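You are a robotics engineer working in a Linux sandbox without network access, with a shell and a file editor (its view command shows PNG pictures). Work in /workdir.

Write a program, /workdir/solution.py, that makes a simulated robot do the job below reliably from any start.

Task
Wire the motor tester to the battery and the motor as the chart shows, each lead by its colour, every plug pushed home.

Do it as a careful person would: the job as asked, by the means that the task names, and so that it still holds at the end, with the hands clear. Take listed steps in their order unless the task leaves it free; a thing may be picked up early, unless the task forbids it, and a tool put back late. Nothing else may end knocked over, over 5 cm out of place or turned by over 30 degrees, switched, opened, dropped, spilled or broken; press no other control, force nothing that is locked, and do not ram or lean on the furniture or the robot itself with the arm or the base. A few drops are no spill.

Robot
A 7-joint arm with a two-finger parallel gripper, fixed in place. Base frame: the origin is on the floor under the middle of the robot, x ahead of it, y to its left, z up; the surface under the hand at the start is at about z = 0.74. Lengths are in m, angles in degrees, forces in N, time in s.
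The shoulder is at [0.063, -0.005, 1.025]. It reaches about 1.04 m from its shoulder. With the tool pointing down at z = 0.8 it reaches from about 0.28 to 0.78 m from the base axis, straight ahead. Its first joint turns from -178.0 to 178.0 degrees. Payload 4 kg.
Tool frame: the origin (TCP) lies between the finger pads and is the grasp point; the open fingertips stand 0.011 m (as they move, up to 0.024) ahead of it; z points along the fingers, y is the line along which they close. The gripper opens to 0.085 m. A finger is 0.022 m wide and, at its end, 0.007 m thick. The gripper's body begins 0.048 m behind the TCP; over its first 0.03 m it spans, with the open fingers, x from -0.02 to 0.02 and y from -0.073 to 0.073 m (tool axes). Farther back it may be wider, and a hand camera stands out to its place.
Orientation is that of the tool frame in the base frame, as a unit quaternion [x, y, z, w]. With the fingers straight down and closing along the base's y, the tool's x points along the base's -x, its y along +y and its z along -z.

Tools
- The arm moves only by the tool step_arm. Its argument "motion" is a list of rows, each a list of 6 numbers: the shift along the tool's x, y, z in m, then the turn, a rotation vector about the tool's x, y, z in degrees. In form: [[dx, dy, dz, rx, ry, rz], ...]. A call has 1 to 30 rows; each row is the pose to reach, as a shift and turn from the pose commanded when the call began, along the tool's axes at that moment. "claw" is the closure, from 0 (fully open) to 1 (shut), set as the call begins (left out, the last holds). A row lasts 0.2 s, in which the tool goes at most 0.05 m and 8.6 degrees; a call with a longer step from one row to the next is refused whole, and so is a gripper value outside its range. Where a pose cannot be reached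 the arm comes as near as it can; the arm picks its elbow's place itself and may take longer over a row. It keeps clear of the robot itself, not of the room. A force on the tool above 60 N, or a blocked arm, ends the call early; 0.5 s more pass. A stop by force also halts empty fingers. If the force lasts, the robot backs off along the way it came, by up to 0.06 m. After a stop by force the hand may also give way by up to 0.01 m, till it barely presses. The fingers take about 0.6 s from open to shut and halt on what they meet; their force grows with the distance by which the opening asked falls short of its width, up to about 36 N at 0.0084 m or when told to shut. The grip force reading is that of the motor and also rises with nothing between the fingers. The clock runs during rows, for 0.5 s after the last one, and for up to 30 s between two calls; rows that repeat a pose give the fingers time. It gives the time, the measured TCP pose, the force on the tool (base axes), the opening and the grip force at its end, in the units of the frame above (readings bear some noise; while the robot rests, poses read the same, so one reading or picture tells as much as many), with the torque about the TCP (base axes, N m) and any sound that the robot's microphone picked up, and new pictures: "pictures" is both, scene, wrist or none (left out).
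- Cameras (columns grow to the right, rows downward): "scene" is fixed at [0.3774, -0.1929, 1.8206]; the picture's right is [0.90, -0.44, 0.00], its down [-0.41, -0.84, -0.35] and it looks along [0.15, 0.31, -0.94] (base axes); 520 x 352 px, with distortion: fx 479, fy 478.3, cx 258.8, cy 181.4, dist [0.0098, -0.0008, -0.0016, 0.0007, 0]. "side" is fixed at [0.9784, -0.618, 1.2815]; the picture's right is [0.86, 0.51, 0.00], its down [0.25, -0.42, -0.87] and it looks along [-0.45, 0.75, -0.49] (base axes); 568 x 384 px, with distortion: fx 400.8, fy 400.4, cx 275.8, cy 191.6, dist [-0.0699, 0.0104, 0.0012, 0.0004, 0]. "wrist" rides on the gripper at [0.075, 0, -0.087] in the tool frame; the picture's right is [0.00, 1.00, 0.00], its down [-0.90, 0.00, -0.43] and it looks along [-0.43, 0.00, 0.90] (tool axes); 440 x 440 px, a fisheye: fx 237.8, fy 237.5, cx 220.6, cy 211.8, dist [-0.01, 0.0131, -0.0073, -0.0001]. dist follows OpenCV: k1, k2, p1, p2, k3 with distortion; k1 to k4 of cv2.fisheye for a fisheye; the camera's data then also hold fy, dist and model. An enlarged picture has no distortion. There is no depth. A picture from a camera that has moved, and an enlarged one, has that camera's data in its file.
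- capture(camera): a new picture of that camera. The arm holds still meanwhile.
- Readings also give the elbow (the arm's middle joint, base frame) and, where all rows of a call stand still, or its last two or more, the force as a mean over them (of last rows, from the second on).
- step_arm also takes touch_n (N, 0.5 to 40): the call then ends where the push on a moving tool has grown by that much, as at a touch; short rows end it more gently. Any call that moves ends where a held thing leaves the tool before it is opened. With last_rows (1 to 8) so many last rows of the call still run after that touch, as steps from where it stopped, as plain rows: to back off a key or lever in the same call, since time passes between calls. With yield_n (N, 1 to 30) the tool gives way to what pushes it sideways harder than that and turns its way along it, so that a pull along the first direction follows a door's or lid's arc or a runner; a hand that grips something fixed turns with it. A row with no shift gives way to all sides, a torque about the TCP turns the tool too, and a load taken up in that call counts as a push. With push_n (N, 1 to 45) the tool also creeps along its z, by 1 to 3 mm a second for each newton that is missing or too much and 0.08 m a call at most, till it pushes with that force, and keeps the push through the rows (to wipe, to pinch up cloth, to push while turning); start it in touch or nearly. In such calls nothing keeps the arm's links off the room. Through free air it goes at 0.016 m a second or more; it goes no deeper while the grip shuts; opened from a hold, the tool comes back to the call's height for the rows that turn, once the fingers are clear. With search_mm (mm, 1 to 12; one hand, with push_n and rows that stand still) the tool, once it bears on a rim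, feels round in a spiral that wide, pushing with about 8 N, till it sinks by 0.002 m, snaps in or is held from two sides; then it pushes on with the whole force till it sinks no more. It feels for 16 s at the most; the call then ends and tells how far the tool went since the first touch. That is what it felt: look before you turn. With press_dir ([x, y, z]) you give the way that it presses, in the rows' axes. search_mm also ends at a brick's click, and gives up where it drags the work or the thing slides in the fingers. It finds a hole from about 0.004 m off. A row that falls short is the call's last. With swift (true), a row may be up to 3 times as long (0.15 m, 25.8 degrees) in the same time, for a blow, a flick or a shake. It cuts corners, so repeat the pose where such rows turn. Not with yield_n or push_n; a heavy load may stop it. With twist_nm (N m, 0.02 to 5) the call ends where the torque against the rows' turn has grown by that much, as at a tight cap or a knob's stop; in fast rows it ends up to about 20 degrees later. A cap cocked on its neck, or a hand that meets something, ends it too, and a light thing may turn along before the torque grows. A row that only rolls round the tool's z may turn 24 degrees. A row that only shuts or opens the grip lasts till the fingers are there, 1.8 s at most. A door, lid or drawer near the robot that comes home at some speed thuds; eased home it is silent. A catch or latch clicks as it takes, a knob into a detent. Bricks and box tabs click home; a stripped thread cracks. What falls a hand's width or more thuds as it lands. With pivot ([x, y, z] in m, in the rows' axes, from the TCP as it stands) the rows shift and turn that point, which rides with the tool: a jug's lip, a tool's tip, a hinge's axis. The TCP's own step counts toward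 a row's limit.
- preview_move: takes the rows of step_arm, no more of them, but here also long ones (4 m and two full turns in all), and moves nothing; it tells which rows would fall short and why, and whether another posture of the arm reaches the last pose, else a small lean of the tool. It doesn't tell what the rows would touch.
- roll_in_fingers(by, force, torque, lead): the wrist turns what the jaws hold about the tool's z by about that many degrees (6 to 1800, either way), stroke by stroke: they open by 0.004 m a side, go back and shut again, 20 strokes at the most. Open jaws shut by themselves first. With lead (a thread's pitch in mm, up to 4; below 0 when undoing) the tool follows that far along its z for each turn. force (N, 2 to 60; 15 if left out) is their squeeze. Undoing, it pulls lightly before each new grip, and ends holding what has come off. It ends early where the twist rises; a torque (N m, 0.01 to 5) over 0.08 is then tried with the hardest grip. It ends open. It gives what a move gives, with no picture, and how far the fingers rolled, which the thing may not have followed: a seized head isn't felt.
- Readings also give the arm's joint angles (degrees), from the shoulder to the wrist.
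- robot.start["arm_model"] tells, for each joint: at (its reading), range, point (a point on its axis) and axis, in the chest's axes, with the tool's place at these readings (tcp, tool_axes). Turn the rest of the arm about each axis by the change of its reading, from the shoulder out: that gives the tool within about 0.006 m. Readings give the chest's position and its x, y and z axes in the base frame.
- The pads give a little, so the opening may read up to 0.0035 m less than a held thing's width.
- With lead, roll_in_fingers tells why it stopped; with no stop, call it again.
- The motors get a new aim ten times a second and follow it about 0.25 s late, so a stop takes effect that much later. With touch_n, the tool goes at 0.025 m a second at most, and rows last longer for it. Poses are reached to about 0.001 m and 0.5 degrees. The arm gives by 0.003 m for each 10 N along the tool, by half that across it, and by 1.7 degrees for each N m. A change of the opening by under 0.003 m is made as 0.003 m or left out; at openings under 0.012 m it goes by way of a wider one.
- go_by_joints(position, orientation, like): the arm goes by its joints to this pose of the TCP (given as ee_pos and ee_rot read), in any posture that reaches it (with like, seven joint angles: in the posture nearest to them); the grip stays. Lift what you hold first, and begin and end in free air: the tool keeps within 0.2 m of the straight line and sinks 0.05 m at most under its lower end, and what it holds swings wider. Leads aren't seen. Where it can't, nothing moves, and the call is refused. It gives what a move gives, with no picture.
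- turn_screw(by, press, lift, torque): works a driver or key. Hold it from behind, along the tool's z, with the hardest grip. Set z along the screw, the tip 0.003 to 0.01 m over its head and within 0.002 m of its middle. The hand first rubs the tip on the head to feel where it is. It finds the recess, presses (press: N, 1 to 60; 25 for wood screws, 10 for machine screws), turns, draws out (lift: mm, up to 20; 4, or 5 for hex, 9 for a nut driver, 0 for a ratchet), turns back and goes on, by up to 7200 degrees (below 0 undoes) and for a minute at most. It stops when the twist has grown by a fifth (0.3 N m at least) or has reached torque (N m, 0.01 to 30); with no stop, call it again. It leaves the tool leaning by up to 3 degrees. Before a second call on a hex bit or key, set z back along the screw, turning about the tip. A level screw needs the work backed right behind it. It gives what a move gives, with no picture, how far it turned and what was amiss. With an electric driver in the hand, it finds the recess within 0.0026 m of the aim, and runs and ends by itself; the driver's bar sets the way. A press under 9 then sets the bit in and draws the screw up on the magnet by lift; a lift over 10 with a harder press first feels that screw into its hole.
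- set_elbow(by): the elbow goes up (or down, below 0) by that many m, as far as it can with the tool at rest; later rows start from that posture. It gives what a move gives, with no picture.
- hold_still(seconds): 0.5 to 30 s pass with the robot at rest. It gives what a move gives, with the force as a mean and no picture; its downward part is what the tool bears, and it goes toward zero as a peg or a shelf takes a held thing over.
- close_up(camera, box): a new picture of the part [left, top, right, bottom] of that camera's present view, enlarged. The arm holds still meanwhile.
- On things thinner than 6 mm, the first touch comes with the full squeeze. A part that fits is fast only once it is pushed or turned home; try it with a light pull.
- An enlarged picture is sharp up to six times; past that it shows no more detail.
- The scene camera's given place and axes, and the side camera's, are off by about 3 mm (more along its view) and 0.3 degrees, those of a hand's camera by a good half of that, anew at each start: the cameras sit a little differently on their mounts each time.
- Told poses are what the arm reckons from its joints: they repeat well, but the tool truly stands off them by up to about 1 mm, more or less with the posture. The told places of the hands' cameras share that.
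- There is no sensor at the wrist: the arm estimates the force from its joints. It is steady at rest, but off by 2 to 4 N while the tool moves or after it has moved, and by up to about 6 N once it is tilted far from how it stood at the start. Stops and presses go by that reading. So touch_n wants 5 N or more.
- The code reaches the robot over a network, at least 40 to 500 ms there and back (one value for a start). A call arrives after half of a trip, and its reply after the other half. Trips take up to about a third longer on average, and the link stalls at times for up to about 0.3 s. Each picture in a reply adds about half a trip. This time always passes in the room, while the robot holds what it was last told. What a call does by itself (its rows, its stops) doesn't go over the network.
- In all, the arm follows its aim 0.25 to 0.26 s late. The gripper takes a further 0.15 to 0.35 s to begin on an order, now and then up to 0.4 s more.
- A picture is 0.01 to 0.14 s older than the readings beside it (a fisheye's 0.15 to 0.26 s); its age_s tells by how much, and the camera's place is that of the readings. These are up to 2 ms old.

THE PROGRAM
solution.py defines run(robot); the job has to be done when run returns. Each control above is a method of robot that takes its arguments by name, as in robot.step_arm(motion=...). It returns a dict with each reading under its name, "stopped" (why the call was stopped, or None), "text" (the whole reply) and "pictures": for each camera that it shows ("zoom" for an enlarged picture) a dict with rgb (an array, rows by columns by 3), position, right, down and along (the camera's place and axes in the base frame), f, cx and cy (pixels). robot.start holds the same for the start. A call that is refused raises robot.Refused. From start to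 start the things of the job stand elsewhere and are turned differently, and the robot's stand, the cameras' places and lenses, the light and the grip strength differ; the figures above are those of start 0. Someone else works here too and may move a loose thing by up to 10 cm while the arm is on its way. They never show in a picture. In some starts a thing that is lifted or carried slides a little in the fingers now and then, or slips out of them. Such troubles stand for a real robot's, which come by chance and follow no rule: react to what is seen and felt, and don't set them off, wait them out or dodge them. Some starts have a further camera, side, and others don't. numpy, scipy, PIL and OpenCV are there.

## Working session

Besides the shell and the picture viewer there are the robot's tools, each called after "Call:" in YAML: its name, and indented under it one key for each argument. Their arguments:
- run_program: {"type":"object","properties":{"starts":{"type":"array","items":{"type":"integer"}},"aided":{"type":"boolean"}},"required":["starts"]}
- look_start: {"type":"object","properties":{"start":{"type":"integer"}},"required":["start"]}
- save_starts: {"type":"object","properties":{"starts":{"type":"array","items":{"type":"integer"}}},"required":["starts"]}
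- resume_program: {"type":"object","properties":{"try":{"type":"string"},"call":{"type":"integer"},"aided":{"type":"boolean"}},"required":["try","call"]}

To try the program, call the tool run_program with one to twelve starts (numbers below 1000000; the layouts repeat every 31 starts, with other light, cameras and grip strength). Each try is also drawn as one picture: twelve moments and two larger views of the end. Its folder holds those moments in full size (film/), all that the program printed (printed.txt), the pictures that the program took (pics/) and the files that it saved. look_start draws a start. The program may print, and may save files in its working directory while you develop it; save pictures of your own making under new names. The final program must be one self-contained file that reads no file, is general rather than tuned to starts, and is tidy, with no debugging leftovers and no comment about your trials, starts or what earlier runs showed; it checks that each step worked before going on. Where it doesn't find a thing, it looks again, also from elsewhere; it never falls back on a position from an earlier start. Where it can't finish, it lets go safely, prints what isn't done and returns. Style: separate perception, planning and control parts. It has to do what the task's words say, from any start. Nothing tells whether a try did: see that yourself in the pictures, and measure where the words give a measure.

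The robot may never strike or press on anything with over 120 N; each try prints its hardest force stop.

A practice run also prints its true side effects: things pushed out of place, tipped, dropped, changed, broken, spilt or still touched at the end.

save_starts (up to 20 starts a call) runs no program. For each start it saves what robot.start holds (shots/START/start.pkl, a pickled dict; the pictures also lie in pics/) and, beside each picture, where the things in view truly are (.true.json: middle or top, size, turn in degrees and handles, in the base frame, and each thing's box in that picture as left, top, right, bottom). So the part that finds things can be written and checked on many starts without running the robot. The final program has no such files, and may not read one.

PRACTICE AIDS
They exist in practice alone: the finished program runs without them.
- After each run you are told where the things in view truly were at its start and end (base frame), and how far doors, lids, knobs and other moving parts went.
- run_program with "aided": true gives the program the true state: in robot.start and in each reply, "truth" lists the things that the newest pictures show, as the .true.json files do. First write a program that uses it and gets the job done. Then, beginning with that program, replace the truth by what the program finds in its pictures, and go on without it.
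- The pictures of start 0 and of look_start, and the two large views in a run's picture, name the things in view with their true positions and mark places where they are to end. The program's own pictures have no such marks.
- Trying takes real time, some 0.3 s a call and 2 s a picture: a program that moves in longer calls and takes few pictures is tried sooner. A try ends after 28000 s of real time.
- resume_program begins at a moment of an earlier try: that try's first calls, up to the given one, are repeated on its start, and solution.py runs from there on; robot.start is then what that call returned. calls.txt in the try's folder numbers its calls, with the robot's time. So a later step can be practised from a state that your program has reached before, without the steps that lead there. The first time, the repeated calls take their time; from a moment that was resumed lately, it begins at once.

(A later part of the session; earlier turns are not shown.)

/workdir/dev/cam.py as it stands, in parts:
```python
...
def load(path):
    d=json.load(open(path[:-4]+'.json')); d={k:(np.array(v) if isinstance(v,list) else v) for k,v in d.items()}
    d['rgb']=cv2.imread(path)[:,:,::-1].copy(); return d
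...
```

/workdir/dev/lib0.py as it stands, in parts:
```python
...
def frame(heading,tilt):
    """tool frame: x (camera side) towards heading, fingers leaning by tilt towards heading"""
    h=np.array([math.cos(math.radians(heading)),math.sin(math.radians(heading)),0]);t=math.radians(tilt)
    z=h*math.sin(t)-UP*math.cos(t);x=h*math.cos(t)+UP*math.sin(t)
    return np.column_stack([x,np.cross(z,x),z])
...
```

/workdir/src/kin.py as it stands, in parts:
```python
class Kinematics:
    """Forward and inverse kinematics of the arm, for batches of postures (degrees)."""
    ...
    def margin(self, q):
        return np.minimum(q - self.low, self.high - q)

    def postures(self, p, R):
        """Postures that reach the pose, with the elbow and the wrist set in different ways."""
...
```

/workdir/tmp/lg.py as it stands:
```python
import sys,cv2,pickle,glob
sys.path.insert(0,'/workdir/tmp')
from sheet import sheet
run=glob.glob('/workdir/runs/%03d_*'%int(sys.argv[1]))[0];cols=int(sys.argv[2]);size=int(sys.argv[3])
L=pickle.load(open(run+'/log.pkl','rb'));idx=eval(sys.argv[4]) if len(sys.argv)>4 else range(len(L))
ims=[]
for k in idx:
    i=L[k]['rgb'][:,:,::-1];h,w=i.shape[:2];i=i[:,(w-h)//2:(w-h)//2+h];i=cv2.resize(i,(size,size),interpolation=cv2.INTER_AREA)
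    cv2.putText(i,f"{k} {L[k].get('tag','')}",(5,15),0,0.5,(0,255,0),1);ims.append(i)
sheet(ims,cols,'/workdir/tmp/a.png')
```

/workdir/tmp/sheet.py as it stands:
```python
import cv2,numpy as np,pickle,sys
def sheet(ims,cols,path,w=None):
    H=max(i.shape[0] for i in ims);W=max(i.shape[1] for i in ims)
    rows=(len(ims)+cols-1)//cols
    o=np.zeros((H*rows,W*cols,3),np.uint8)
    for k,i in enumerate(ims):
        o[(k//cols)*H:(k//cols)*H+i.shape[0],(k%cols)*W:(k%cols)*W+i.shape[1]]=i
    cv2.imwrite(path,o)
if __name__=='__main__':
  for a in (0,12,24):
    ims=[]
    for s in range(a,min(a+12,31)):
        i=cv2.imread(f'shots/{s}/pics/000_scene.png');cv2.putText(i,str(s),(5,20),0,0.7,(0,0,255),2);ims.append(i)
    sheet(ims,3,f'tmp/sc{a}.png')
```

```bash
cd /workdir; cat > src/00_head.py <<'E'
"""Wire the motor tester to the battery and to the motor, as the chart shows.

Parts: geometry and models, perception, planning, control, and the job itself.
Lengths are in metres and angles in degrees.
"""
import itertools
import math
from typing import NamedTuple

import cv2
import numpy as np
from scipy.optimize import least_squares
from scipy.spatial.transform import Rotation

MM = 0.001
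UP = np.array([0.0, 0.0, 1.0])
TABLE = 0.74
COLOURS = ("red", "orange", "yellow", "blue", "black")

# A plug, measured along its axis from the front of its body.
PLUG_RADIUS = 5.7 * MM
PIN_LENGTH = 16 * MM
BODY_LENGTH = 27.5 * MM
SLEEVE_END = -36.5 * MM
CABLE_RADIUS = 2 * MM

# The finger pads, in the tool frame, when nearly shut.
PAD_END = 23.5 * MM
PAD_HALF_WIDTH = 11 * MM
FULL_OPENING = 85 * MM

# The devices in their own frames (mm): x to the right, y to the back, z up from the table.
# "blocks" are boxes (x0, x1, y0, y1, height) that hold the device.
DEVICES = {
    "tester": dict(sockets=[(-83, 0, 33), (-48, 0, 33), (0, 0, 33), (35, 0, 33), (70, 0, 33)], inward=(0, 1, 0),
                   blocks=[(-104, 92, 0, 81, 62), (-119, 108, -2, 83, 5)]),
    "motor": dict(sockets=[(-35, 0, 33), (0, 0, 33), (35, 0, 33)], inward=(0, 1, 0),
                  blocks=[(-56, 56, 0, 31, 62), (-50, 42, 30, 77, 94), (-71, 71, -2, 79, 5)]),
    "battery": dict(sockets=[(-57, 0, 30), (57, 0, 30)], inward=(0, 0, -1),
                    blocks=[(-70, 70, -29, 21, 30), (-86, 86, -39, 32, 5)]),
}
RING_RADIUS = 7.5 * MM


class Trouble(Exception):
    """A step did not work."""


# ======================================================================================
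# Geometry and models
# ======================================================================================

class Pose(NamedTuple):
    p: np.ndarray
    R: np.ndarray

    def apply(self, points):
        return self.p + np.asarray(points) @ self.R.T

    def local(self, points):
        return (np.asarray(points) - self.p) @ self.R

    def shifted(self, by):
        return Pose(self.p + by, self.R)


def unit(v):
    return np.asarray(v, float) / np.linalg.norm(v, axis=-1, keepdims=True)


def level(heading):
    return np.array([math.cos(math.radians(heading)), math.sin(math.radians(heading)), 0.0])


def heading_of(v):
    return math.degrees(math.atan2(v[1], v[0]))


def wrap(angle):
    return (angle + 180) % 360 - 180


def on_table(x, y, heading, z):
    return Pose(np.array([x, y, z]), np.column_stack([level(heading), level(heading + 90), UP]))


def hand_axes(heading, tilt, lean=0.0):
    """Tool axes: camera side to the heading, fingertips tilted that way, then leaned sideways."""
    return Rotation.from_euler("ZXY", [heading, 180 + lean, tilt], degrees=True).as_matrix()


def turn_between(a, b):
    return Rotation.from_matrix(a.T @ b).as_rotvec(degrees=True)


def straight(a, b, step=0.03, turn=7.0):
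    """Poses after a, up to b."""
    w = turn_between(a.R, b.R)
    n = max(1, math.ceil(np.linalg.norm(b.p - a.p) / step), math.ceil(np.linalg.norm(w) / turn))
    return [Pose(a.p + (b.p - a.p) * k / n, a.R @ Rotation.from_rotvec(w * k / n, degrees=True).as_matrix())
            for k in range(1, n + 1)]


def grid(*axes):
    return np.array(list(itertools.product(*axes)), float)


E
cat > src/20_view.py <<'E'
# ======================================================================================
# Perception
# ======================================================================================

class View:
    """A picture with its camera; the camera's frame has x to the right, y down, z ahead."""

    def __init__(self, picture):
        self.rgb = np.asarray(picture["rgb"])
        self.pose = Pose(np.array(picture["position"], float),
                         Rotation.from_matrix(np.column_stack([picture[k] for k in ("right", "down", "along")])).as_matrix())
        self.focal = np.array([picture["f"], picture.get("fy", picture["f"])], float)
        self.centre = np.array([picture["cx"], picture["cy"]], float)
        self.fisheye = picture.get("model") == "fisheye"
        self.dist = picture.get("dist")

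    def pixels(self, local):
        """Pixels of points that are given in the camera's frame."""
        xy, z = local[..., :2], local[..., 2:]
        if self.fisheye:
            r = np.maximum(np.linalg.norm(xy, axis=-1, keepdims=True), 1e-9)
            angle = np.arctan2(r, z)
            xy = xy / r * angle * np.polyval([*self.dist[::-1], 1], angle ** 2)
        else:
            xy = xy / np.maximum(z, 1e-6)
            if self.dist is not None:
                xy = xy * np.polyval([self.dist[1], self.dist[0], 1], (xy ** 2).sum(axis=-1, keepdims=True))
        return self.centre + self.focal * xy

    def project(self, points):
        return self.pixels(self.pose.local(points))

    def inside(self, pixels, border=1):
        return ((pixels >= border) & (pixels < np.array(self.rgb.shape[1::-1]) - 1 - border)).all(axis=-1)

    def on_plane(self, pixels, z):
        """Where the rays of an undistorted picture meet the level z."""
        xy = (np.asarray(pixels, float) - self.centre) / self.focal
        rays = np.concatenate([xy, np.ones_like(xy[..., :1])], axis=-1) @ self.pose.R.T
        return self.pose.p + rays * (z - self.pose.p[2]) / np.minimum(rays[..., 2:], -1e-6)


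def sample(image, pixels):
    """Bilinear samples at pixels of any shape."""
    flat = np.asarray(pixels, np.float32).reshape(-1, 2)
    padded = np.zeros((-(-len(flat) // 1024) * 1024, 2), np.float32)
    padded[:len(flat)] = flat
    values = cv2.remap(image, padded.reshape(-1, 1024, 2), None, cv2.INTER_LINEAR, borderMode=cv2.BORDER_REPLICATE)
    return values.reshape(-1, *image.shape[2:])[:len(flat)].reshape(*np.shape(pixels)[:-1], *image.shape[2:])


def disc(radius):
    size = 2 * max(1, round(radius)) + 1
    return cv2.getStructuringElement(cv2.MORPH_ELLIPSE, (size, size))


E
cat > src/21_rings.py <<'E'
# ---- Sockets and devices ---------------------------------------------------------------

class Ring(NamedTuple):
    view: View
    pixel: np.ndarray
    point: np.ndarray
    redness: float


def ring_outline(white, hole, radius):
    """The ellipse round a dark spot that has a white ring of about that radius, or None."""
    angles = np.linspace(0, 2 * np.pi, 48, endpoint=False)
    rays = np.column_stack([np.cos(angles), np.sin(angles)])
    reach = np.linspace(0, 1.7 * radius, 70)
    profiles = sample(white, hole + rays[:, None] * reach[:, None])
    outline = []
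    for ray, profile in zip(rays, profiles):
        fallen = np.flatnonzero((profile < 0.8 * np.maximum.accumulate(profile))
                                & (np.maximum.accumulate(profile) > 1.15 * profile[0] + 5))
        if len(fallen):
            top = profile[:fallen[0]].argmax()
            half = (profile[top] + profile[fallen[0]:fallen[0] + 8].min()) / 2
            k = top + np.argmax(profile[top:] < half)
            outline.append(hole + ray * np.interp(half, profile[[k, k - 1]], reach[[k, k - 1]]))
    outline = kept = np.array(outline, np.float32)
    for tolerance in (0.2, 0.1, 0.06, 0.05):
        if len(kept) < 32:
            return None
        centre, axes, angle = cv2.fitEllipse(kept)
        half_axes = np.maximum(np.array(axes) / 2, 1e-3)
        offsets = (outline - centre) @ on_table(0, 0, angle, 0).R[:2, :2] / half_axes
        kept = outline[np.abs(np.linalg.norm(offsets, axis=1) - 1) < tolerance]
    if len(kept) < 36 or np.linalg.norm(hole - centre) > 0.25 * half_axes.max():
        return None
    return np.array(centre), half_axes


def find_rings(view):
    """The white rings of the sockets in an enlarged picture."""
    height = TABLE + DEVICES["tester"]["sockets"][0][2] * MM

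    def expected_radius(pixel):
        return view.focal[0] * RING_RADIUS / view.pose.local(view.on_plane(pixel, height))[2]

    white = cv2.GaussianBlur(view.rgb.min(axis=2).astype(np.float32), (0, 0), 0.7)
    radius = np.clip(expected_radius(np.array(white.shape[::-1]) / 2), 6, 60)
    smooth = cv2.GaussianBlur(white, (0, 0), radius / 12)
    pits = cv2.morphologyEx(smooth, cv2.MORPH_CLOSE, disc(0.55 * radius)) - smooth
    pits = cv2.GaussianBlur(pits, (0, 0), radius / 10)
    rows, cols = np.nonzero((pits > 14) & (pits == cv2.dilate(pits, disc(0.4 * radius))))
    rings = []
    for k in np.argsort(-pits[rows, cols])[:150]:
        hole = np.array([cols[k], rows[k]], float)
        radius = expected_radius(hole)
        found = ring_outline(white, hole, radius) if radius > 5 and view.inside(hole, radius) else None
        if found is None or not 0.75 < found[1].max() / radius < 1.3:
            continue
        if all(np.linalg.norm(found[0] - ring.pixel) > radius for ring in rings):
            around = found[0] + 1.3 * found[1].max() * unit(grid((-1, -0.4, 0.4, 1), (-1, -0.4, 0.4, 1)))
            red, green, _ = np.median(sample(view.rgb, around), axis=0)
            rings.append(Ring(view, found[0], view.on_plane(found[0], height), (red - green) / (red + green + 20)))
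    return rings


def socket_places(name):
    return np.array(DEVICES[name]["sockets"], float) * MM


def match_device(name, rings, needed):
    """The device's pose from the spacing of its sockets, and the rings that are left over."""
    model, best = socket_places(name), None
    points = np.array([ring.point for ring in rings]).reshape(-1, 3) * [1, 1, 0]
    for (i, first), (j, second) in itertools.permutations(enumerate(rings), 2):
        span = points[j] - points[i]
        if name == "battery":
            plausible = first.redness > second.redness + 0.2
        else:
            plausible = np.cross(points[i] - first.view.pose.p, span)[2] < 0
        for a, b in itertools.combinations(range(len(model)), 2):
            if not plausible or abs(np.linalg.norm(span) / (model[b, 0] - model[a, 0]) - 1) > 0.07:
                continue
            origin = (points[i] + points[j]) / 2 - unit(span) * (model[a, 0] + model[b, 0]) / 2
            pose = on_table(*origin[:2], heading_of(span), TABLE)
            gaps = np.linalg.norm((pose.apply(model) * [1, 1, 0])[:, None] - points, axis=2)
            misses = np.minimum(gaps.min(axis=1), 5 * MM)
            if (misses < 5 * MM).sum() >= needed and (best is None or misses.sum() < best[0]):
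                best = misses.sum(), pose, [r for r, gap in zip(rings, gaps.min(axis=0)) if gap > 12 * MM]
    return (None, rings) if best is None else best[1:]


def match_devices(rings):
    """Rough poses of the three devices, or None."""
    poses = {}
    for name, needed in (("tester", 4), ("battery", 2), ("motor", 3)):
        poses[name], rings = match_device(name, rings, needed)
        if poses[name] is None:
            return None
    return poses


E
cp src/kin.py src/10_kin.py; rm src/kin.py; printf '\n\n' >> src/10_kin.py
cat > dev/survey.py <<'E'
import pickle
def run(robot):
    K=Kinematics(robot.start);st={'q':np.array(robot.start['joint angles'])};log=[]
    tool=Pose(np.array(robot.start['ee_pos']),Rotation.from_quat(robot.start['ee_rot']).as_matrix())
    W=View(robot.start['pictures']['wrist']);mount=Pose(tool.local(W.pose.p),tool.R.T@W.pose.R)
    def go(cam,R):
        p=cam-R@mount.p;Q=K.postures(p,R);Q=Q[K.margin(Q).min(axis=1)>4] if len(Q) else Q
        if not len(Q): print('unreachable',p);return False
        q=Q[(np.abs(Q-st['q']).max(axis=1)+np.abs(Q[:,2])).argmin()]
        try: r=robot.go_by_joints(position=p.tolist(),orientation=Rotation.from_matrix(R).as_quat().tolist(),like=q.tolist())
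        except robot.Refused as e: print('refused',e);return False
        st['q']=np.array(r['joint angles']);st['cam']=Pose(cam,R@mount.R);return True
    def zoom(box,tag):
        z=robot.close_up(camera='wrist',box=[int(b) for b in box])['pictures']['zoom'];log.append(dict(z,tag=tag));return View(z)
    def at(P,half,tag):
        u,v=np.clip(W.pixels(st['cam'].local(P)),half,440-half);return zoom([u-half,v-half,u+half,v+half],tag)
    rings=[];poses=None
    for az in (20,55,-15):
        go(level(az)*0.3+UP*1.14,hand_axes(az+180,-30))
        raw=robot.capture(camera='wrist')['pictures']['wrist'];log.append(dict(raw,tag='raw'))
        for v in (70,150):
            for u in (50,130,210,290):
                rings+=find_rings(zoom([u,v,u+100,v+100],'look'))
        poses=match_devices(rings);print(az,len(rings),poses is not None)
        if poses: break
    if poses:
      for name in ('motor','tester','battery'):
        P=poses[name];C=P.apply(socket_places(name).mean(0));hd=heading_of(P.R[:,1])
        for off in (-20,20):
            look=level(hd+off)*math.sin(math.radians(42))-UP*math.cos(math.radians(42))
            if go(C-look*0.26,hand_axes(hd+off+180,-25)): at(C,{'motor':60,'tester':90,'battery':75}[name],name)
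      T=poses['tester'];hd=heading_of(T.R[:,1])
      if go(T.apply([0,-0.2,0.38]),hand_axes(hd+180,-40)): at(T.apply([0,0.22,0.13]),115,'chart')
      for name in ('battery','tester','motor'):
        P=poses[name];C=P.apply(socket_places(name).mean(0));hd=heading_of(P.R[:,1])
        look=level(hd)*math.sin(math.radians(35))-UP*math.cos(math.radians(35))
        if go(C-look*0.28,hand_axes(hd,35)): at(C,{'motor':60,'tester':90,'battery':75}[name],name)
      hd=heading_of(T.R[:,1])
      if go(T.apply([0,-0.11,0.45]),hand_axes(hd,0)):
        for y in (-0.04,-0.22):
            for x in (-0.27,0,0.27): at(T.apply([x,y,0]),72,'over')
    pickle.dump(log,open('log.pkl','wb'))
E
cat src/00_head.py src/10_kin.py src/20_view.py src/21_rings.py > dev/base.py
python3 - <<'E'
import sys,pickle;sys.path.insert(0,'dev')
from base import *
from lib0 import frame
print(np.abs(hand_axes(30,20)-frame(30,20)).max())
L=pickle.load(open('runs/004_start0/log.pkl','rb'))
rings=[]
for p in L[2:]:
    r=find_rings(View(p));print(len(r),[(tuple(x.pixel.round().astype(int).tolist()),round(float(x.redness),2)) for x in r]);rings+=r
print(match_devices(rings))
E
cat dev/base.py dev/survey.py > solution.py
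```

```text
3.3306690738754696e-16
0 []
0 []
4 [((291, 216), 0.01), ((158, 234), 0.07), ((222, 234), 0.03), ((287, 234), 0.05)]
0 []
0 []
6 [((371, 219), -0.03), ((80, 236), 0.0), ((145, 236), 0.0), ((233, 237), -0.0), ((362, 237), 0.0), ((297, 237), 0.02)]
1 [((121, 221), 0.61)]
2 [((122, 224), 0.63), ((324, 225), 0.03)]
2 [((324, 229), 0.02), ((120, 228), 0.6)]
{'tester': Pose(p=array([0.57643789, 0.24123631, 0.74      ]), R=array([[ 0.70477066,  0.70943521,  0.        ],
       [-0.70943521,  0.70477066,  0.        ],
       [ 0.        ,  0.        ,  1.        ]])), 'battery': Pose(p=array([0.45169798, 0.42745912, 0.74      ]), R=array([[ 0.69536583,  0.71865594,  0.        ],
       [-0.71865594,  0.69536583,  0.        ],
       [ 0.        ,  0.        ,  1.        ]])), 'motor': Pose(p=array([0.73160653, 0.08615756, 0.74      ]), R=array([[ 0.70461158,  0.70959321,  0.        ],
       [-0.70959321,  0.70461158,  0.        ],
       [ 0.        ,  0.        ,  1.        ]]))}
```

Call:
run_program:
  starts: [0,3,8,12,19,29]

```text
start 0: the program ran to its end; ended at 80 s after 37 calls; force stops 0; side effects: none; picture: runs/011_start0/film.png
truly, at the start (base frame, m): black lead middle [0.402, 0.378, 0.743]; black plug middle [0.297, 0.506, 0.746], turned 66.0 degrees; black plug middle [0.506, 0.25, 0.746], turned 142.0 degrees; red lead middle [0.311, 0.317, 0.743]; red plug middle [0.2, 0.451, 0.746], turned -143.0 degrees; red plug middle [0.426, 0.185, 0.746], turned 46.0 degrees; blue lead middle [0.682, 0.088, 0.743]; blue plug middle [0.55, 0.166, 0.746], turned -128.0 degrees; blue plug middle [0.812, 0.009, 0.746], turned 64.0 degrees; yellow lead middle [0.629, 0.018, 0.743]; yellow plug middle [0.515, 0.119, 0.746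], turned -133.0 degrees; yellow plug middle [0.744, -0.084, 0.746], turned -131.0 degrees; orange lead middle [0.769, -0.009, 0.743]; orange plug middle [0.676, 0.113, 0.746], turned -109.0 degrees; orange plug middle [0.861, -0.131, 0.746], turned -148.0 degrees; wiring chart middle [0.734, 0.379, 0.873], turned -40.0 degrees
truly, at the end (base frame, m): black lead middle [0.402, 0.378, 0.743]; black plug middle [0.297, 0.506, 0.746], turned 66.0 degrees; black plug middle [0.506, 0.25, 0.746], turned 142.0 degrees; red lead middle [0.311, 0.317, 0.743]; red plug middle [0.2, 0.451, 0.746], turned -143.0 degrees; red plug middle [0.426, 0.185, 0.746], turned 46.0 degrees; blue lead middle [0.682, 0.088, 0.743]; blue plug middle [0.55, 0.166, 0.746], turned -128.0 degrees; blue plug middle [0.812, 0.009, 0.746], turned 64.0 degrees; yellow lead middle [0.629, 0.018, 0.743]; yellow plug middle [0.515, 0.119, 0.746], turned -133.0 degrees; yellow plug middle [0.744, -0.084, 0.746], turned -131.0 degrees; orange lead middle [0.769, -0.009, 0.743]; orange plug middle [0.676, 0.113, 0.746], turned -109.0 degrees; orange plug middle [0.861, -0.131, 0.746], turned -148.0 degrees
20 21 True

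start 3: the program ran to its end; ended at 76 s after 46 calls; force stops 0; side effects: none; picture: runs/011_start3/film.png
truly, at the start (base frame, m): black lead middle [0.32, 0.588, 0.743]; black plug middle [0.244, 0.734, 0.746], turned 48.0 degrees; black plug middle [0.418, 0.454, 0.746], turned -163.0 degrees; red lead middle [0.211, 0.433, 0.743]; red plug middle [0.115, 0.579, 0.746], turned -149.0 degrees; red plug middle [0.312, 0.29, 0.746], turned 39.0 degrees; blue lead middle [0.475, 0.176, 0.743]; blue plug middle [0.395, 0.307, 0.746], turned -149.0 degrees; blue plug middle [0.559, 0.048, 0.746], turned 33.0 degrees; yellow lead middle [0.69, 0.17, 0.743]; yellow plug middle [0.591, 0.286, 0.746], turned -140.0 degrees; yellow plug middle [0.79, 0.054, 0.746], turned -139.0 degrees; orange lead middle [0.486, 0.095, 0.743]; orange plug middle [0.397, 0.221, 0.746], turned 108.0 degrees; orange plug middle [0.597, -0.01, 0.746], turned 84.0 degrees
truly, at the end (base frame, m): black lead middle [0.32, 0.588, 0.743]; black plug middle [0.244, 0.734, 0.746], turned 48.0 degrees; black plug middle [0.418, 0.454, 0.746], turned -163.0 degrees; red lead middle [0.211, 0.433, 0.743]; red plug middle [0.115, 0.579, 0.746], turned -149.0 degrees; red plug middle [0.312, 0.29, 0.746], turned 39.0 degrees; blue lead middle [0.475, 0.176, 0.743]; blue plug middle [0.395, 0.307, 0.746], turned -149.0 degrees; blue plug middle [0.559, 0.048, 0.746], turned 33.0 degrees; yellow lead middle [0.69, 0.17, 0.743]; yellow plug middle [0.591, 0.286, 0.746], turned -140.0 degrees; yellow plug middle [0.79, 0.054, 0.746], turned -139.0 degrees; orange lead middle [0.486, 0.095, 0.743]; orange plug middle [0.397, 0.221, 0.746], turned 108.0 degrees; orange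 plug middle [0.597, -0.01, 0.746], turned 84.0 degrees
20 21 False
55 37 True
refused it found no way there; nothing moved

start 8: the program ran to its end; ended at 32 s after 30 calls; force stops 0; side effects: none; picture: runs/011_start8/film.png
truly, at the start (base frame, m): black lead middle [0.479, 0.179, 0.743]; black plug middle [0.495, 0.343, 0.746], turned 157.0 degrees; black plug middle [0.464, 0.015, 0.746], turned 155.0 degrees; red lead middle [0.505, 0.101, 0.743]; red plug middle [0.503, 0.276, 0.746], turned 176.0 degrees; red plug middle [0.512, -0.074, 0.746], turned 7.0 degrees; blue lead middle [0.444, -0.327, 0.743]; blue plug middle [0.44, -0.174, 0.746], turned -179.0 degrees; blue plug middle [0.454, -0.48, 0.746], turned 3.0 degrees; yellow lead middle [0.517, -0.303, 0.744]; yellow plug middle [0.484, -0.154, 0.746], turned 18.0 degrees; yellow plug middle [0.558, -0.451, 0.746], turned 162.0 degrees; orange lead middle [0.389, -0.218, 0.743]; orange plug middle [0.426, -0.069, 0.746], turned -15.0 degrees; orange plug middle [0.348, -0.365, 0.746], turned 161.0 degrees; wiring chart middle [0.759, -0.19, 0.873], turned -99.0 degrees
truly, at the end (base frame, m): black lead middle [0.479, 0.179, 0.743]; black plug middle [0.495, 0.343, 0.746], turned 157.0 degrees; black plug middle [0.464, 0.015, 0.746], turned 155.0 degrees; red lead middle [0.505, 0.101, 0.743]; red plug middle [0.503, 0.276, 0.746], turned 176.0 degrees; red plug middle [0.512, -0.074, 0.746], turned 7.0 degrees; blue lead middle [0.444, -0.327, 0.743]; blue plug middle [0.44, -0.174, 0.746], turned -179.0 degrees; blue plug middle [0.454, -0.48, 0.746], turned 3.0 degrees; yellow lead middle [0.517, -0.303, 0.744]; yellow plug middle [0.484, -0.154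, 0.746], turned 18.0 degrees; yellow plug middle [0.558, -0.451, 0.746], turned 162.0 degrees; orange lead middle [0.389, -0.218, 0.743]; orange plug middle [0.426, -0.069, 0.746], turned -15.0 degrees; orange plug middle [0.348, -0.365, 0.746], turned 161.0 degrees
20 6 False
55 6 False
refused it found no way there; nothing moved
-15 6 False

start 12: the program ran to its end; ended at 71 s after 37 calls; force stops 0; side effects: none; picture: runs/011_start12/film.png
truly, at the start (base frame, m): black lead middle [0.348, 0.548, 0.743]; black plug middle [0.251, 0.681, 0.746], turned 43.0 degrees; black plug middle [0.434, 0.408, 0.746], turned 6.0 degrees; red lead middle [0.394, 0.476, 0.744]; red plug middle [0.245, 0.567, 0.746], turned 61.0 degrees; red plug middle [0.545, 0.387, 0.746], turned -129.0 degrees; blue lead middle [0.497, 0.18, 0.743]; blue plug middle [0.405, 0.301, 0.746], turned -130.0 degrees; blue plug middle [0.591, 0.061, 0.746], turned 64.0 degrees; yellow lead middle [0.747, 0.196, 0.743]; yellow plug middle [0.624, 0.286, 0.746], turned -127.0 degrees; yellow plug middle [0.871, 0.106, 0.746], turned -126.0 degrees; orange lead middle [0.563, 0.148, 0.745]; orange plug middle [0.423, 0.199, 0.746], turned -8.0 degrees; orange plug middle [0.671, 0.047, 0.746], turned 52.0 degrees
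truly, at the end (base frame, m): black lead middle [0.348, 0.548, 0.743]; black plug middle [0.251, 0.681, 0.746], turned 43.0 degrees; black plug middle [0.434, 0.408, 0.746], turned 6.0 degrees; red lead middle [0.394, 0.476, 0.744]; red plug middle [0.245, 0.567, 0.746], turned 61.0 degrees; red plug middle [0.545, 0.387, 0.746], turned -129.0 degrees; blue lead middle [0.497, 0.18, 0.743]; blue plug middle [0.405, 0.301, 0.746], turned -130.0 degrees; blue plug middle [0.591, 0.061, 0.746], turned 64.0 degrees; yellow lead middle [0.747, 0.196, 0.743]; yellow plug middle [0.624, 0.286, 0.746], turned -127.0 degrees; yellow plug middle [0.871, 0.106, 0.746], turned -126.0 degrees; orange lead middle [0.563, 0.148, 0.745]; orange plug middle [0.423, 0.199, 0.746], turned -8.0 degrees; orange plug middle [0.671, 0.047, 0.746], turned 52.0 degrees
20 17 True

start 19: the program ran to its end; ended at 70 s after 46 calls; force stops 0; side effects: none; picture: runs/011_start19/film.png
truly, at the start (base frame, m): black lead middle [0.301, 0.584, 0.743]; black plug middle [0.199, 0.714, 0.746], turned 65.0 degrees; black plug middle [0.403, 0.455, 0.746], turned 141.0 degrees; red lead middle [0.213, 0.431, 0.743]; red plug middle [0.127, 0.584, 0.746], turned -153.0 degrees; red plug middle [0.302, 0.281, 0.746], turned 35.0 degrees; blue lead middle [0.551, 0.254, 0.743]; blue plug middle [0.417, 0.329, 0.746], turned 65.0 degrees; blue plug middle [0.687, 0.184, 0.746], turned -32.0 degrees; yellow lead middle [0.644, 0.206, 0.743]; yellow plug middle [0.55, 0.327, 0.746], turned -142.0 degrees; yellow plug middle [0.738, 0.086, 0.746], turned -149.0 degrees; orange lead middle [0.538, 0.085, 0.743]; orange plug middle [0.404, 0.158, 0.746], turned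 61.0 degrees; orange plug middle [0.67, 0.008, 0.746], turned -123.0 degrees
truly, at the end (base frame, m): black lead middle [0.301, 0.584, 0.743]; black plug middle [0.199, 0.714, 0.746], turned 65.0 degrees; black plug middle [0.403, 0.455, 0.746], turned 141.0 degrees; red lead middle [0.213, 0.431, 0.743]; red plug middle [0.127, 0.584, 0.746], turned -153.0 degrees; red plug middle [0.302, 0.281, 0.746], turned 35.0 degrees; blue lead middle [0.551, 0.254, 0.743]; blue plug middle [0.417, 0.329, 0.746], turned 65.0 degrees; blue plug middle [0.687, 0.184, 0.746], turned -32.0 degrees; yellow lead middle [0.644, 0.206, 0.743]; yellow plug middle [0.55, 0.327, 0.746], turned -142.0 degrees; yellow plug middle [0.738, 0.086, 0.746], turned -149.0 degrees; orange lead middle [0.538, 0.085, 0.743]; orange plug middle [0.404, 0.158, 0.746], turned 61.0 degrees; orange plug middle [0.67, 0.008, 0.746], turned -123.0 degrees
20 22 False
55 38 True
refused it found no way there; nothing moved

start 29: the program ran to its end; ended at 3 s after 30 calls; force stops 0; side effects: none; picture: runs/011_start29/film.png
truly, at the start (base frame, m): black lead middle [0.532, 0.162, 0.757]; black plug middle [0.575, 0.316, 0.746], turned -122.0 degrees; black plug middle [0.495, -0.002, 0.746], turned 118.0 degrees; red lead middle [0.329, 0.069, 0.743]; red plug middle [0.343, 0.243, 0.746], turned 173.0 degrees; red plug middle [0.319, -0.106, 0.746], turned 1.0 degrees; blue lead middle [0.339, -0.146, 0.743]; blue plug middle [0.393, -0.002, 0.746], turned 159.0 degrees; blue plug middle [0.291, -0.291, 0.746], turned -19.0 degrees; yellow lead middle [0.466, -0.195, 0.743]; yellow plug middle [0.442, -0.044, 0.746], turned -172.0 degrees; yellow plug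 middle [0.491, -0.347, 0.746], turned -169.0 degrees; orange lead middle [0.411, -0.279, 0.743]; orange plug middle [0.434, -0.128, 0.746], turned -10.0 degrees; orange plug middle [0.383, -0.43, 0.746], turned 166.0 degrees
truly, at the end (base frame, m): black lead middle [0.532, 0.162, 0.757]; black plug middle [0.575, 0.316, 0.746], turned -122.0 degrees; black plug middle [0.495, -0.002, 0.746], turned 118.0 degrees; red lead middle [0.329, 0.069, 0.743]; red plug middle [0.343, 0.243, 0.746], turned 173.0 degrees; red plug middle [0.319, -0.106, 0.746], turned 1.0 degrees; blue lead middle [0.339, -0.146, 0.743]; blue plug middle [0.393, -0.002, 0.746], turned 159.0 degrees; blue plug middle [0.291, -0.291, 0.746], turned -19.0 degrees; yellow lead middle [0.466, -0.195, 0.743]; yellow plug middle [0.442, -0.044, 0.746], turned -172.0 degrees; yellow plug middle [0.491, -0.347, 0.746], turned -169.0 degrees; orange lead middle [0.411, -0.279, 0.743]; orange plug middle [0.434, -0.128, 0.746], turned -10.0 degrees; orange plug middle [0.383, -0.43, 0.746], turned 166.0 degrees
refused it found no way there; nothing moved
20 0 False
refused it found no way there; nothing moved
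55 0 False
refused it found no way there; nothing moved
-15 0 False
```

```bash
cd /workdir; python3 - <<'E'
import sys,pickle;sys.path.insert(0,'dev');sys.path.insert(0,'tmp')
from base import *
from sheet import sheet
np.set_printoptions(precision=0,suppress=True,linewidth=150)
for s in (8,29,25,28,14):
    d=pickle.load(open(f'shots/{s}/start.pkl','rb'));print(s,d['joint angles'],d['elbow'])
    K=Kinematics(d);R=hand_axes(200,-30);p=level(20)*0.3+UP*1.14-R@[0.075,0,-0.087];Q=K.postures(p,R);print(Q[(np.abs(Q-d['joint angles']).max(axis=1)+np.abs(Q[:,2])).argmin()])
L=pickle.load(open('runs/011_start8/log.pkl','rb'))
ims=[cv2.resize(p['rgb'][:,:,::-1],(300,300),interpolation=cv2.INTER_AREA) for p in L[:9]]
ims.append(cv2.resize(cv2.imread('shots/29/pics/000_side.png'),(300,203),interpolation=cv2.INTER_AREA))
sheet(ims,5,'tmp/a.png')
E
```

```text
8 [-141.4, -43.2, -83.9, 82.5, -43.6, 99.7, -129.3] [0.2819, 0.191, 1.327]
[ -27.  -19.  -34.  115.  -21.   52. -160.]
29 [-60.2, 4.1, 1.3, 91.1, -0.1, 84.8, -118.6] [0.07, -0.0292, 1.4442]
[ -27.  -19.  -34.  115.  -21.   52. -160.]
25 [6.4, 13.0, 23.2, 89.6, -5.2, 78.5, -162.7] [0.1571, 0.0051, 1.434]
[  -0.  -16.  -18.  116.   -7.   49. -175.]
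28 [-1.4, 13.5, 34.3, 83.4, -7.6, 85.3, -144.4] [0.162, -0.0089, 1.433]
[  -0.  -16.  -18.  116.   -7.   49. -175.]
14 [1.8, 12.5, 27.9, 81.4, -5.8, 87.5, -154.2] [0.1539, -0.0029, 1.4351]
[  -0.  -16.  -18.  116.   -7.   49. -175.]
```

View /workdir/tmp/a.png

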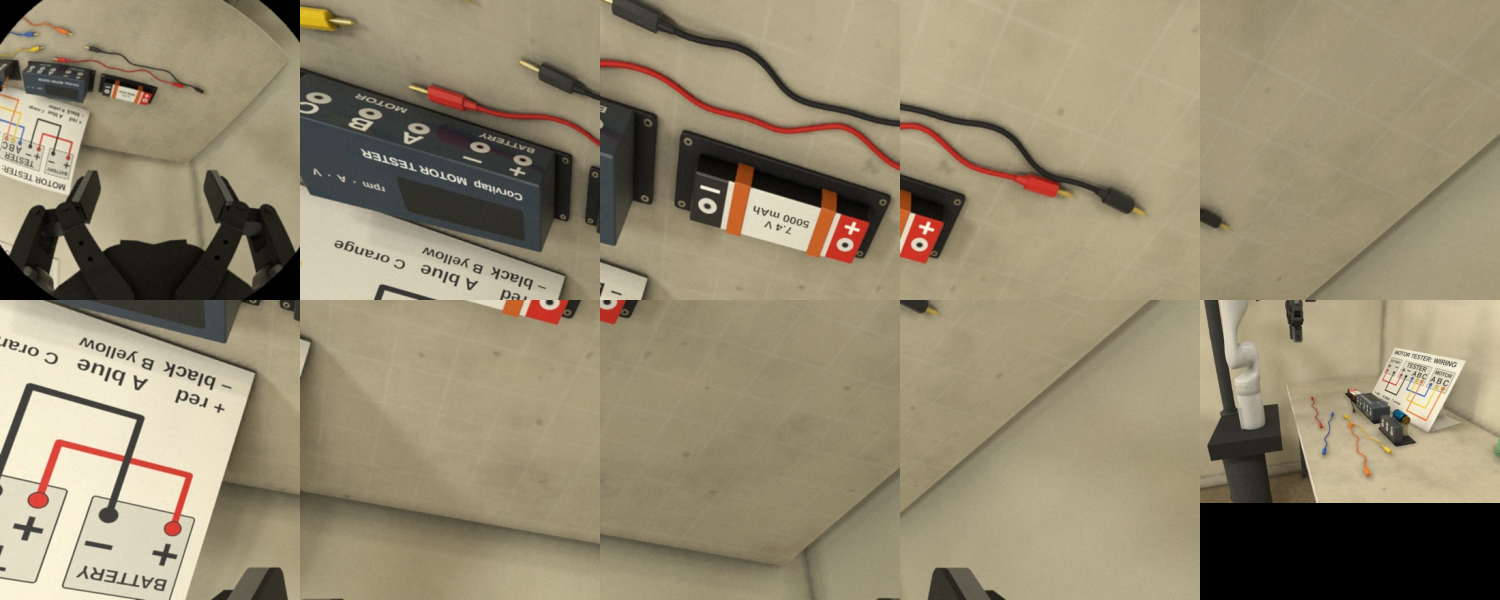

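```bash
cd /workdir
python3 tmp/lg.py 11 6 300 "range(9,25)" ; python3 - <<'E'
import sys,pickle;sys.path.insert(0,'dev');sys.path.insert(0,'tmp')
from base import *
np.set_printoptions(precision=2,suppress=True,linewidth=150)
for s in (0,3,12,19):
    L=pickle.load(open(f'runs/011_start{s}/log.pkl','rb'))
    poses=match_devices(sum([find_rings(View(p)) for p in L if p['tag']=='look'],[]))
    names=list(poses);pts=np.vstack([poses[n].apply(socket_places(n)) for n in names]);obs=[];cnt=[]
    for p in L:
        if p['tag'] in names+['look','chart']:
            c=0
            for r in find_rings(View(p)):
                d=np.linalg.norm((pts-r.point)[:,:2],axis=1)
                if d.min()<0.006: obs.append((r,d.argmin()));c+=1
            if p['tag']!='look':cnt.append((p['tag'][0],c))
    def res(x):
        P=x[6:].reshape(-1,3);dR=Rotation.from_rotvec(x[3:6]).as_matrix();o=[]
        for r,k in obs:
            loc=(r.view.pose.local(P[k])-x[:3])@dR;o+=list((r.view.pixels(loc)-r.pixel)/r.view.focal*loc[2]/0.0004)
        return np.r_[o,x[:3]/0.0017,x[3:6]/0.003]
    f=least_squares(res,np.r_[np.zeros(6),pts.ravel()],x_scale=0.001);print(s,cnt,'cam',f.x[:6]*1000,'rms mm',0.4*np.sqrt(np.mean(f.fun**2)))
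    P=f.x[6:].reshape(-1,3)
    print('  gaps',np.linalg.norm(np.diff(P,axis=0),axis=1)[[0,1,2,3,5,7,8]]*1000,'z',(P[:,2]-0.74)*1000)
    T=poses['tester'];print('  ',[(n,T.local(poses[n].p)[:2],round(wrap(heading_of(poses[n].R[:,0])-heading_of(T.R[:,0])),1)) for n in names[1:]])
E
```

```text
0 [('m', 3), ('m', 3), ('t', 5), ('t', 5), ('b', 2), ('b', 2), ('c', 1), ('b', 0), ('t', 1), ('m', 3)] cam [-1.8  -0.56  0.48  3.25 -0.52 -2.7 ] rms mm 0.14319005558380646
  gaps [ 35.01  47.18  34.79  34.98 113.68  35.    35.  ] z [33.93 33.96 33.63 33.98 34.11 30.44 29.98 34.1  33.98 34.  ]
   [('battery', array([-0.22,  0.04]), -0.0), ('motor', array([ 0.22, -0.  ]), -0.1)]
3 [('m', 3), ('m', 3), ('t', 5), ('t', 5), ('b', 2), ('b', 2), ('c', 1), ('t', 5), ('m', 3)] cam [0.43 0.9  1.53 1.2  0.63 3.47] rms mm 0.2622471935133977
  gaps [ 34.97  47.    34.99  34.97 114.08  34.97  34.94] z [35.11 35.08 35.12 35.01 34.96 30.17 30.81 34.9  34.87 35.1 ]
   [('battery', array([-0.22,  0.04]), -1.1), ('motor', array([ 0.22, -0.  ]), -0.1)]
12 [('m', 3), ('m', 3), ('t', 5), ('t', 6), ('b', 2), ('b', 2), ('c', 1), ('b', 1), ('t', 5), ('m', 3)] cam [ 0.21 -0.27  1.15 -0.44  1.94  3.59] rms mm 0.2573491998154273
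  gaps [ 34.99  46.87  35.02  35.07 113.73  34.99  34.99] z [34.53 34.45 34.06 33.85 33.64 30.69 30.26 34.22 34.3  34.2 ]
   [('battery', array([-0.22,  0.04]), -0.0), ('motor', array([ 0.22, -0.  ]), -0.0)]
19 [('m', 3), ('m', 3), ('t', 1), ('t', 5), ('b', 2), ('b', 2), ('c', 0), ('t', 5), ('m', 3)] cam [ 0.39  3.5  -2.33  5.51 -1.28  2.92] rms mm 0.5134483088136707
  gaps [ 34.96  46.8   34.89  34.82 114.99  34.91  34.81] z [38.67 38.74 38.45 38.5  38.48 30.03 32.49 38.79 38.49 38.86]
   [('battery', array([-0.22,  0.04]), 0.0), ('motor', array([ 0.22, -0.  ]), -0.9)]
```

View /workdir/tmp/a.png

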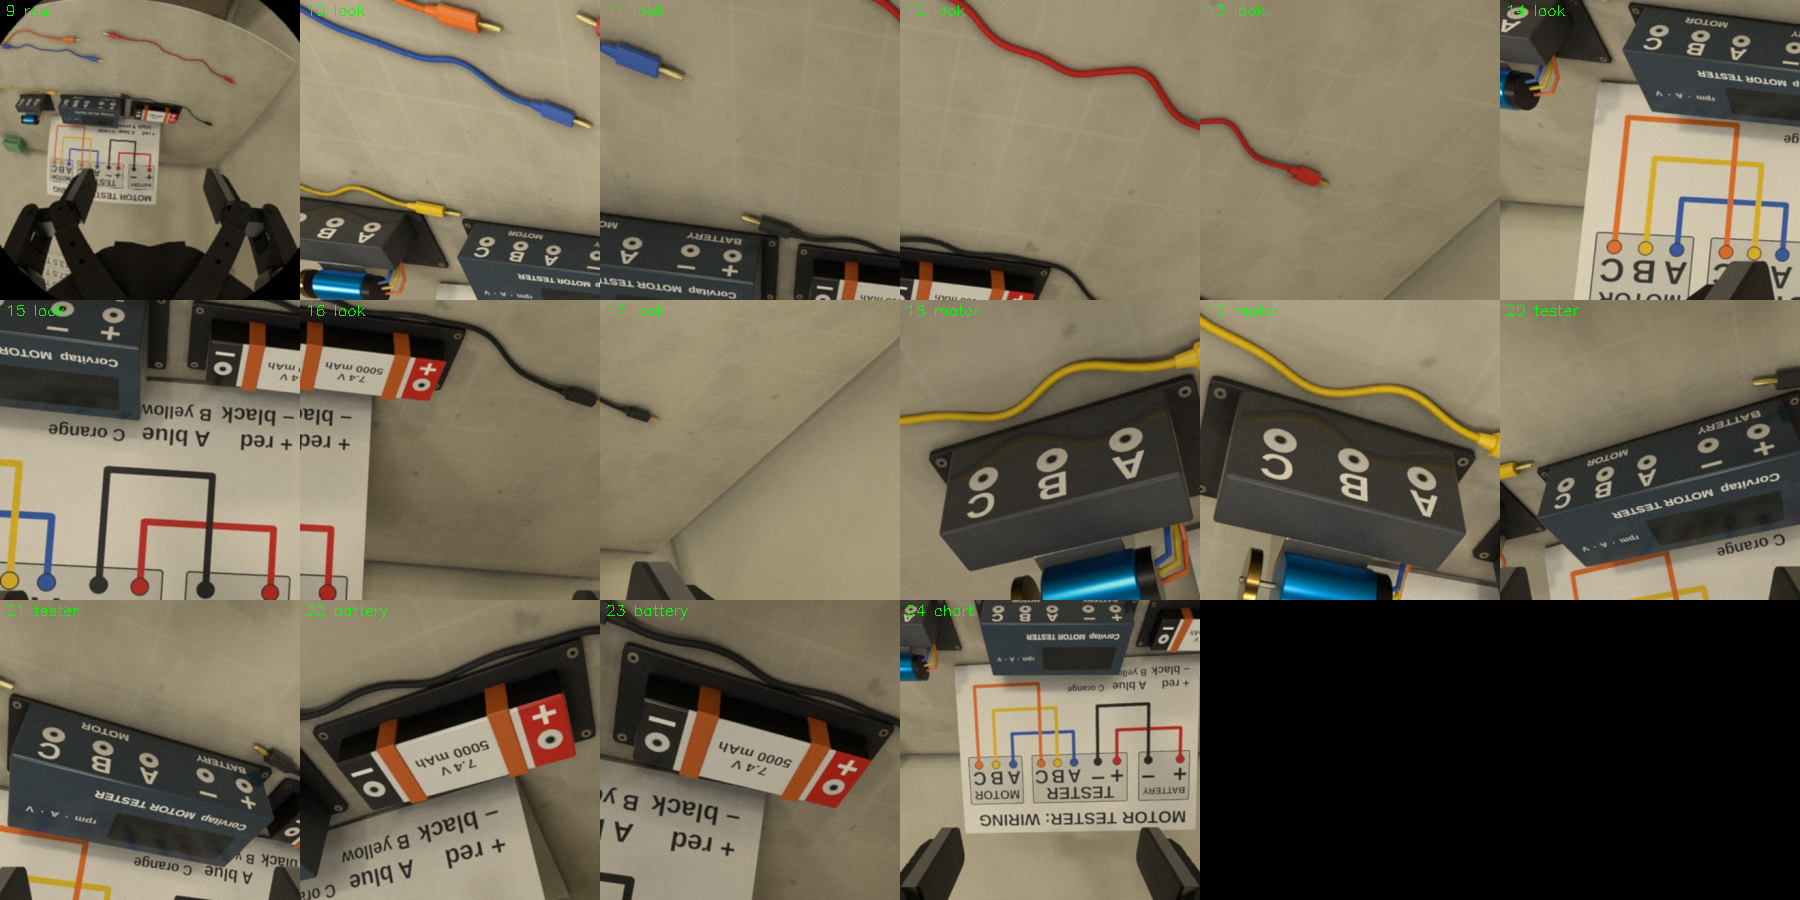

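```bash
cd /workdir; sed -i 's/(-83, 0, 33), (-48, 0, 33), (0, 0, 33), (35, 0, 33), (70, 0, 33)/(-82, 0, 34), (-47, 0, 34), (0, 0, 34), (35, 0, 34), (70, 0, 34)/; s/(-35, 0, 33), (0, 0, 33), (35, 0, 33)/(-35, 0, 34), (0, 0, 34), (35, 0, 34)/' src/00_head.py; cat src/00_head.py src/10_kin.py src/20_view.py src/21_rings.py > dev/base.py; python3 - <<'E'
import sys,pickle;sys.path.insert(0,'dev');sys.path.insert(0,'tmp')
from base import *
from sheet import sheet
np.set_printoptions(precision=2,suppress=True,linewidth=150)
ims=[]
for s in (0,3,12,19):
    L=pickle.load(open(f'runs/011_start{s}/log.pkl','rb'))
    poses=match_devices(sum([find_rings(View(p)) for p in L if p['tag']=='look'],[]))
    names=list(poses);pts=np.vstack([poses[n].apply(socket_places(n)) for n in names]);obs=[];cnt=[]
    for i,p in enumerate(L):
        if p['tag'] in names+['look','chart']:
            for r in find_rings(View(p)):
                d=np.linalg.norm((pts-r.point)[:,:2],axis=1)
                if d.min()<0.012: obs.append((r,d.argmin(),i))
    def res(x):
        P=x[6:].reshape(-1,3);dR=Rotation.from_rotvec(x[3:6]).as_matrix();o=[]
        for r,k,i in obs:
            loc=(r.view.pose.local(P[k])-x[:3])@dR;o+=list((r.view.pixels(loc)-r.pixel)/r.view.focal*loc[2]/0.0004)
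        return np.r_[o,x[:3]/0.0017,x[3:6]/0.003]
    f=least_squares(res,np.r_[np.zeros(6),pts.ravel()],x_scale=0.001,loss='cauchy');print(s,'cam',f.x[:6]*1000,'rms mm',0.4*np.sqrt(np.mean(f.fun**2)))
    P=f.x[6:].reshape(-1,3)
    print('  gaps',np.linalg.norm(np.diff(P,axis=0),axis=1)[[0,1,2,3,5,7,8]]*1000,'z',(P[:,2]-0.74)*1000)
    print([(i,int(k),e*0.4) for (r,k,i),e in zip(obs,f.fun[:-6].reshape(-1,2)) if np.abs(e).max()>2])
    if s in (12,19): ims+=[cv2.resize(p['rgb'][:,:,::-1],(300,300),interpolation=cv2.INTER_AREA) for p in L if p['tag']=='over']
sheet(ims,6,'tmp/a.png')
E
```

```text
0 cam [-1.92 -0.47  0.22  3.03 -0.55 -2.86] rms mm 1.1334678647690903
  gaps [ 35.06  47.05  35.01  35.03 113.73  34.98  35.09] z [33.96 33.97 33.96 33.96 34.14 30.6  30.12 34.48 34.36 34.3 ]
[(18, 9, array([-2.53, 11.25]))]
3 cam [0.44 1.06 1.28 1.2  0.58 3.54] rms mm 0.27928772329885726
  gaps [ 34.97  46.98  34.97  34.95 114.01  34.95  34.99] z [35.46 35.47 35.54 35.46 35.44 30.39 31.05 35.13 35.07 34.95]
[(18, 7, array([ 0.03, -0.91])), (18, 8, array([-0.03, -1.02])), (18, 9, array([-0.08, -1.06])), (24, 6, array([-0.04,  1.65]))]
12 cam [0.25 0.11 1.1  0.38 2.   3.08] rms mm 0.2983816287821004
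  gaps [ 34.99  46.91  35.02  35.06 113.73  35.01  35.03] z [34.46 34.34 34.13 33.93 33.75 30.86 30.19 34.11 34.07 33.93]
[(9, 7, array([-0.01, -1.16])), (9, 8, array([-0.06, -1.17])), (9, 9, array([-0.06, -1.17])), (13, 6, array([-0.36, -0.89])), (14, 6, array([ 0.36, -0.84])), (16, 5, array([-0.04, -0.96]))]
19 cam [-0.09  4.94 -1.72  9.75 -0.15  3.03] rms mm 0.9240563976936249
  gaps [ 34.84  46.8   34.88  34.87 116.51  34.93  34.94] z [38.55 38.37 38.05 37.97 37.83 31.37 36.24 37.74 37.21 36.98]
[(16, 5, array([-0.03,  2.46])), (18, 8, array([ 0.05, -3.03])), (18, 7, array([ 0.14, -2.89])), (18, 9, array([ 0.03, -3.01])), (20, 1, array([-0.02,  1.22])), (20, 2, array([-0.03,  1.42])), (20, 0, array([-0.01,  1.05])), (20, 3, array([-0.09,  1.63])), (20, 4, array([-0.13,  1.81])), (22, 6, array([-4.93, -0.91])), (23, 6, array([ 0.2, -3.2])), (24, 6, array([-1.03,  4.83])), (26, 9, array([ 0.8 , -0.02])), (26, 8, array([ 1.02, -0.02])), (26, 7, array([ 1.14, -0.2 ]))]
```

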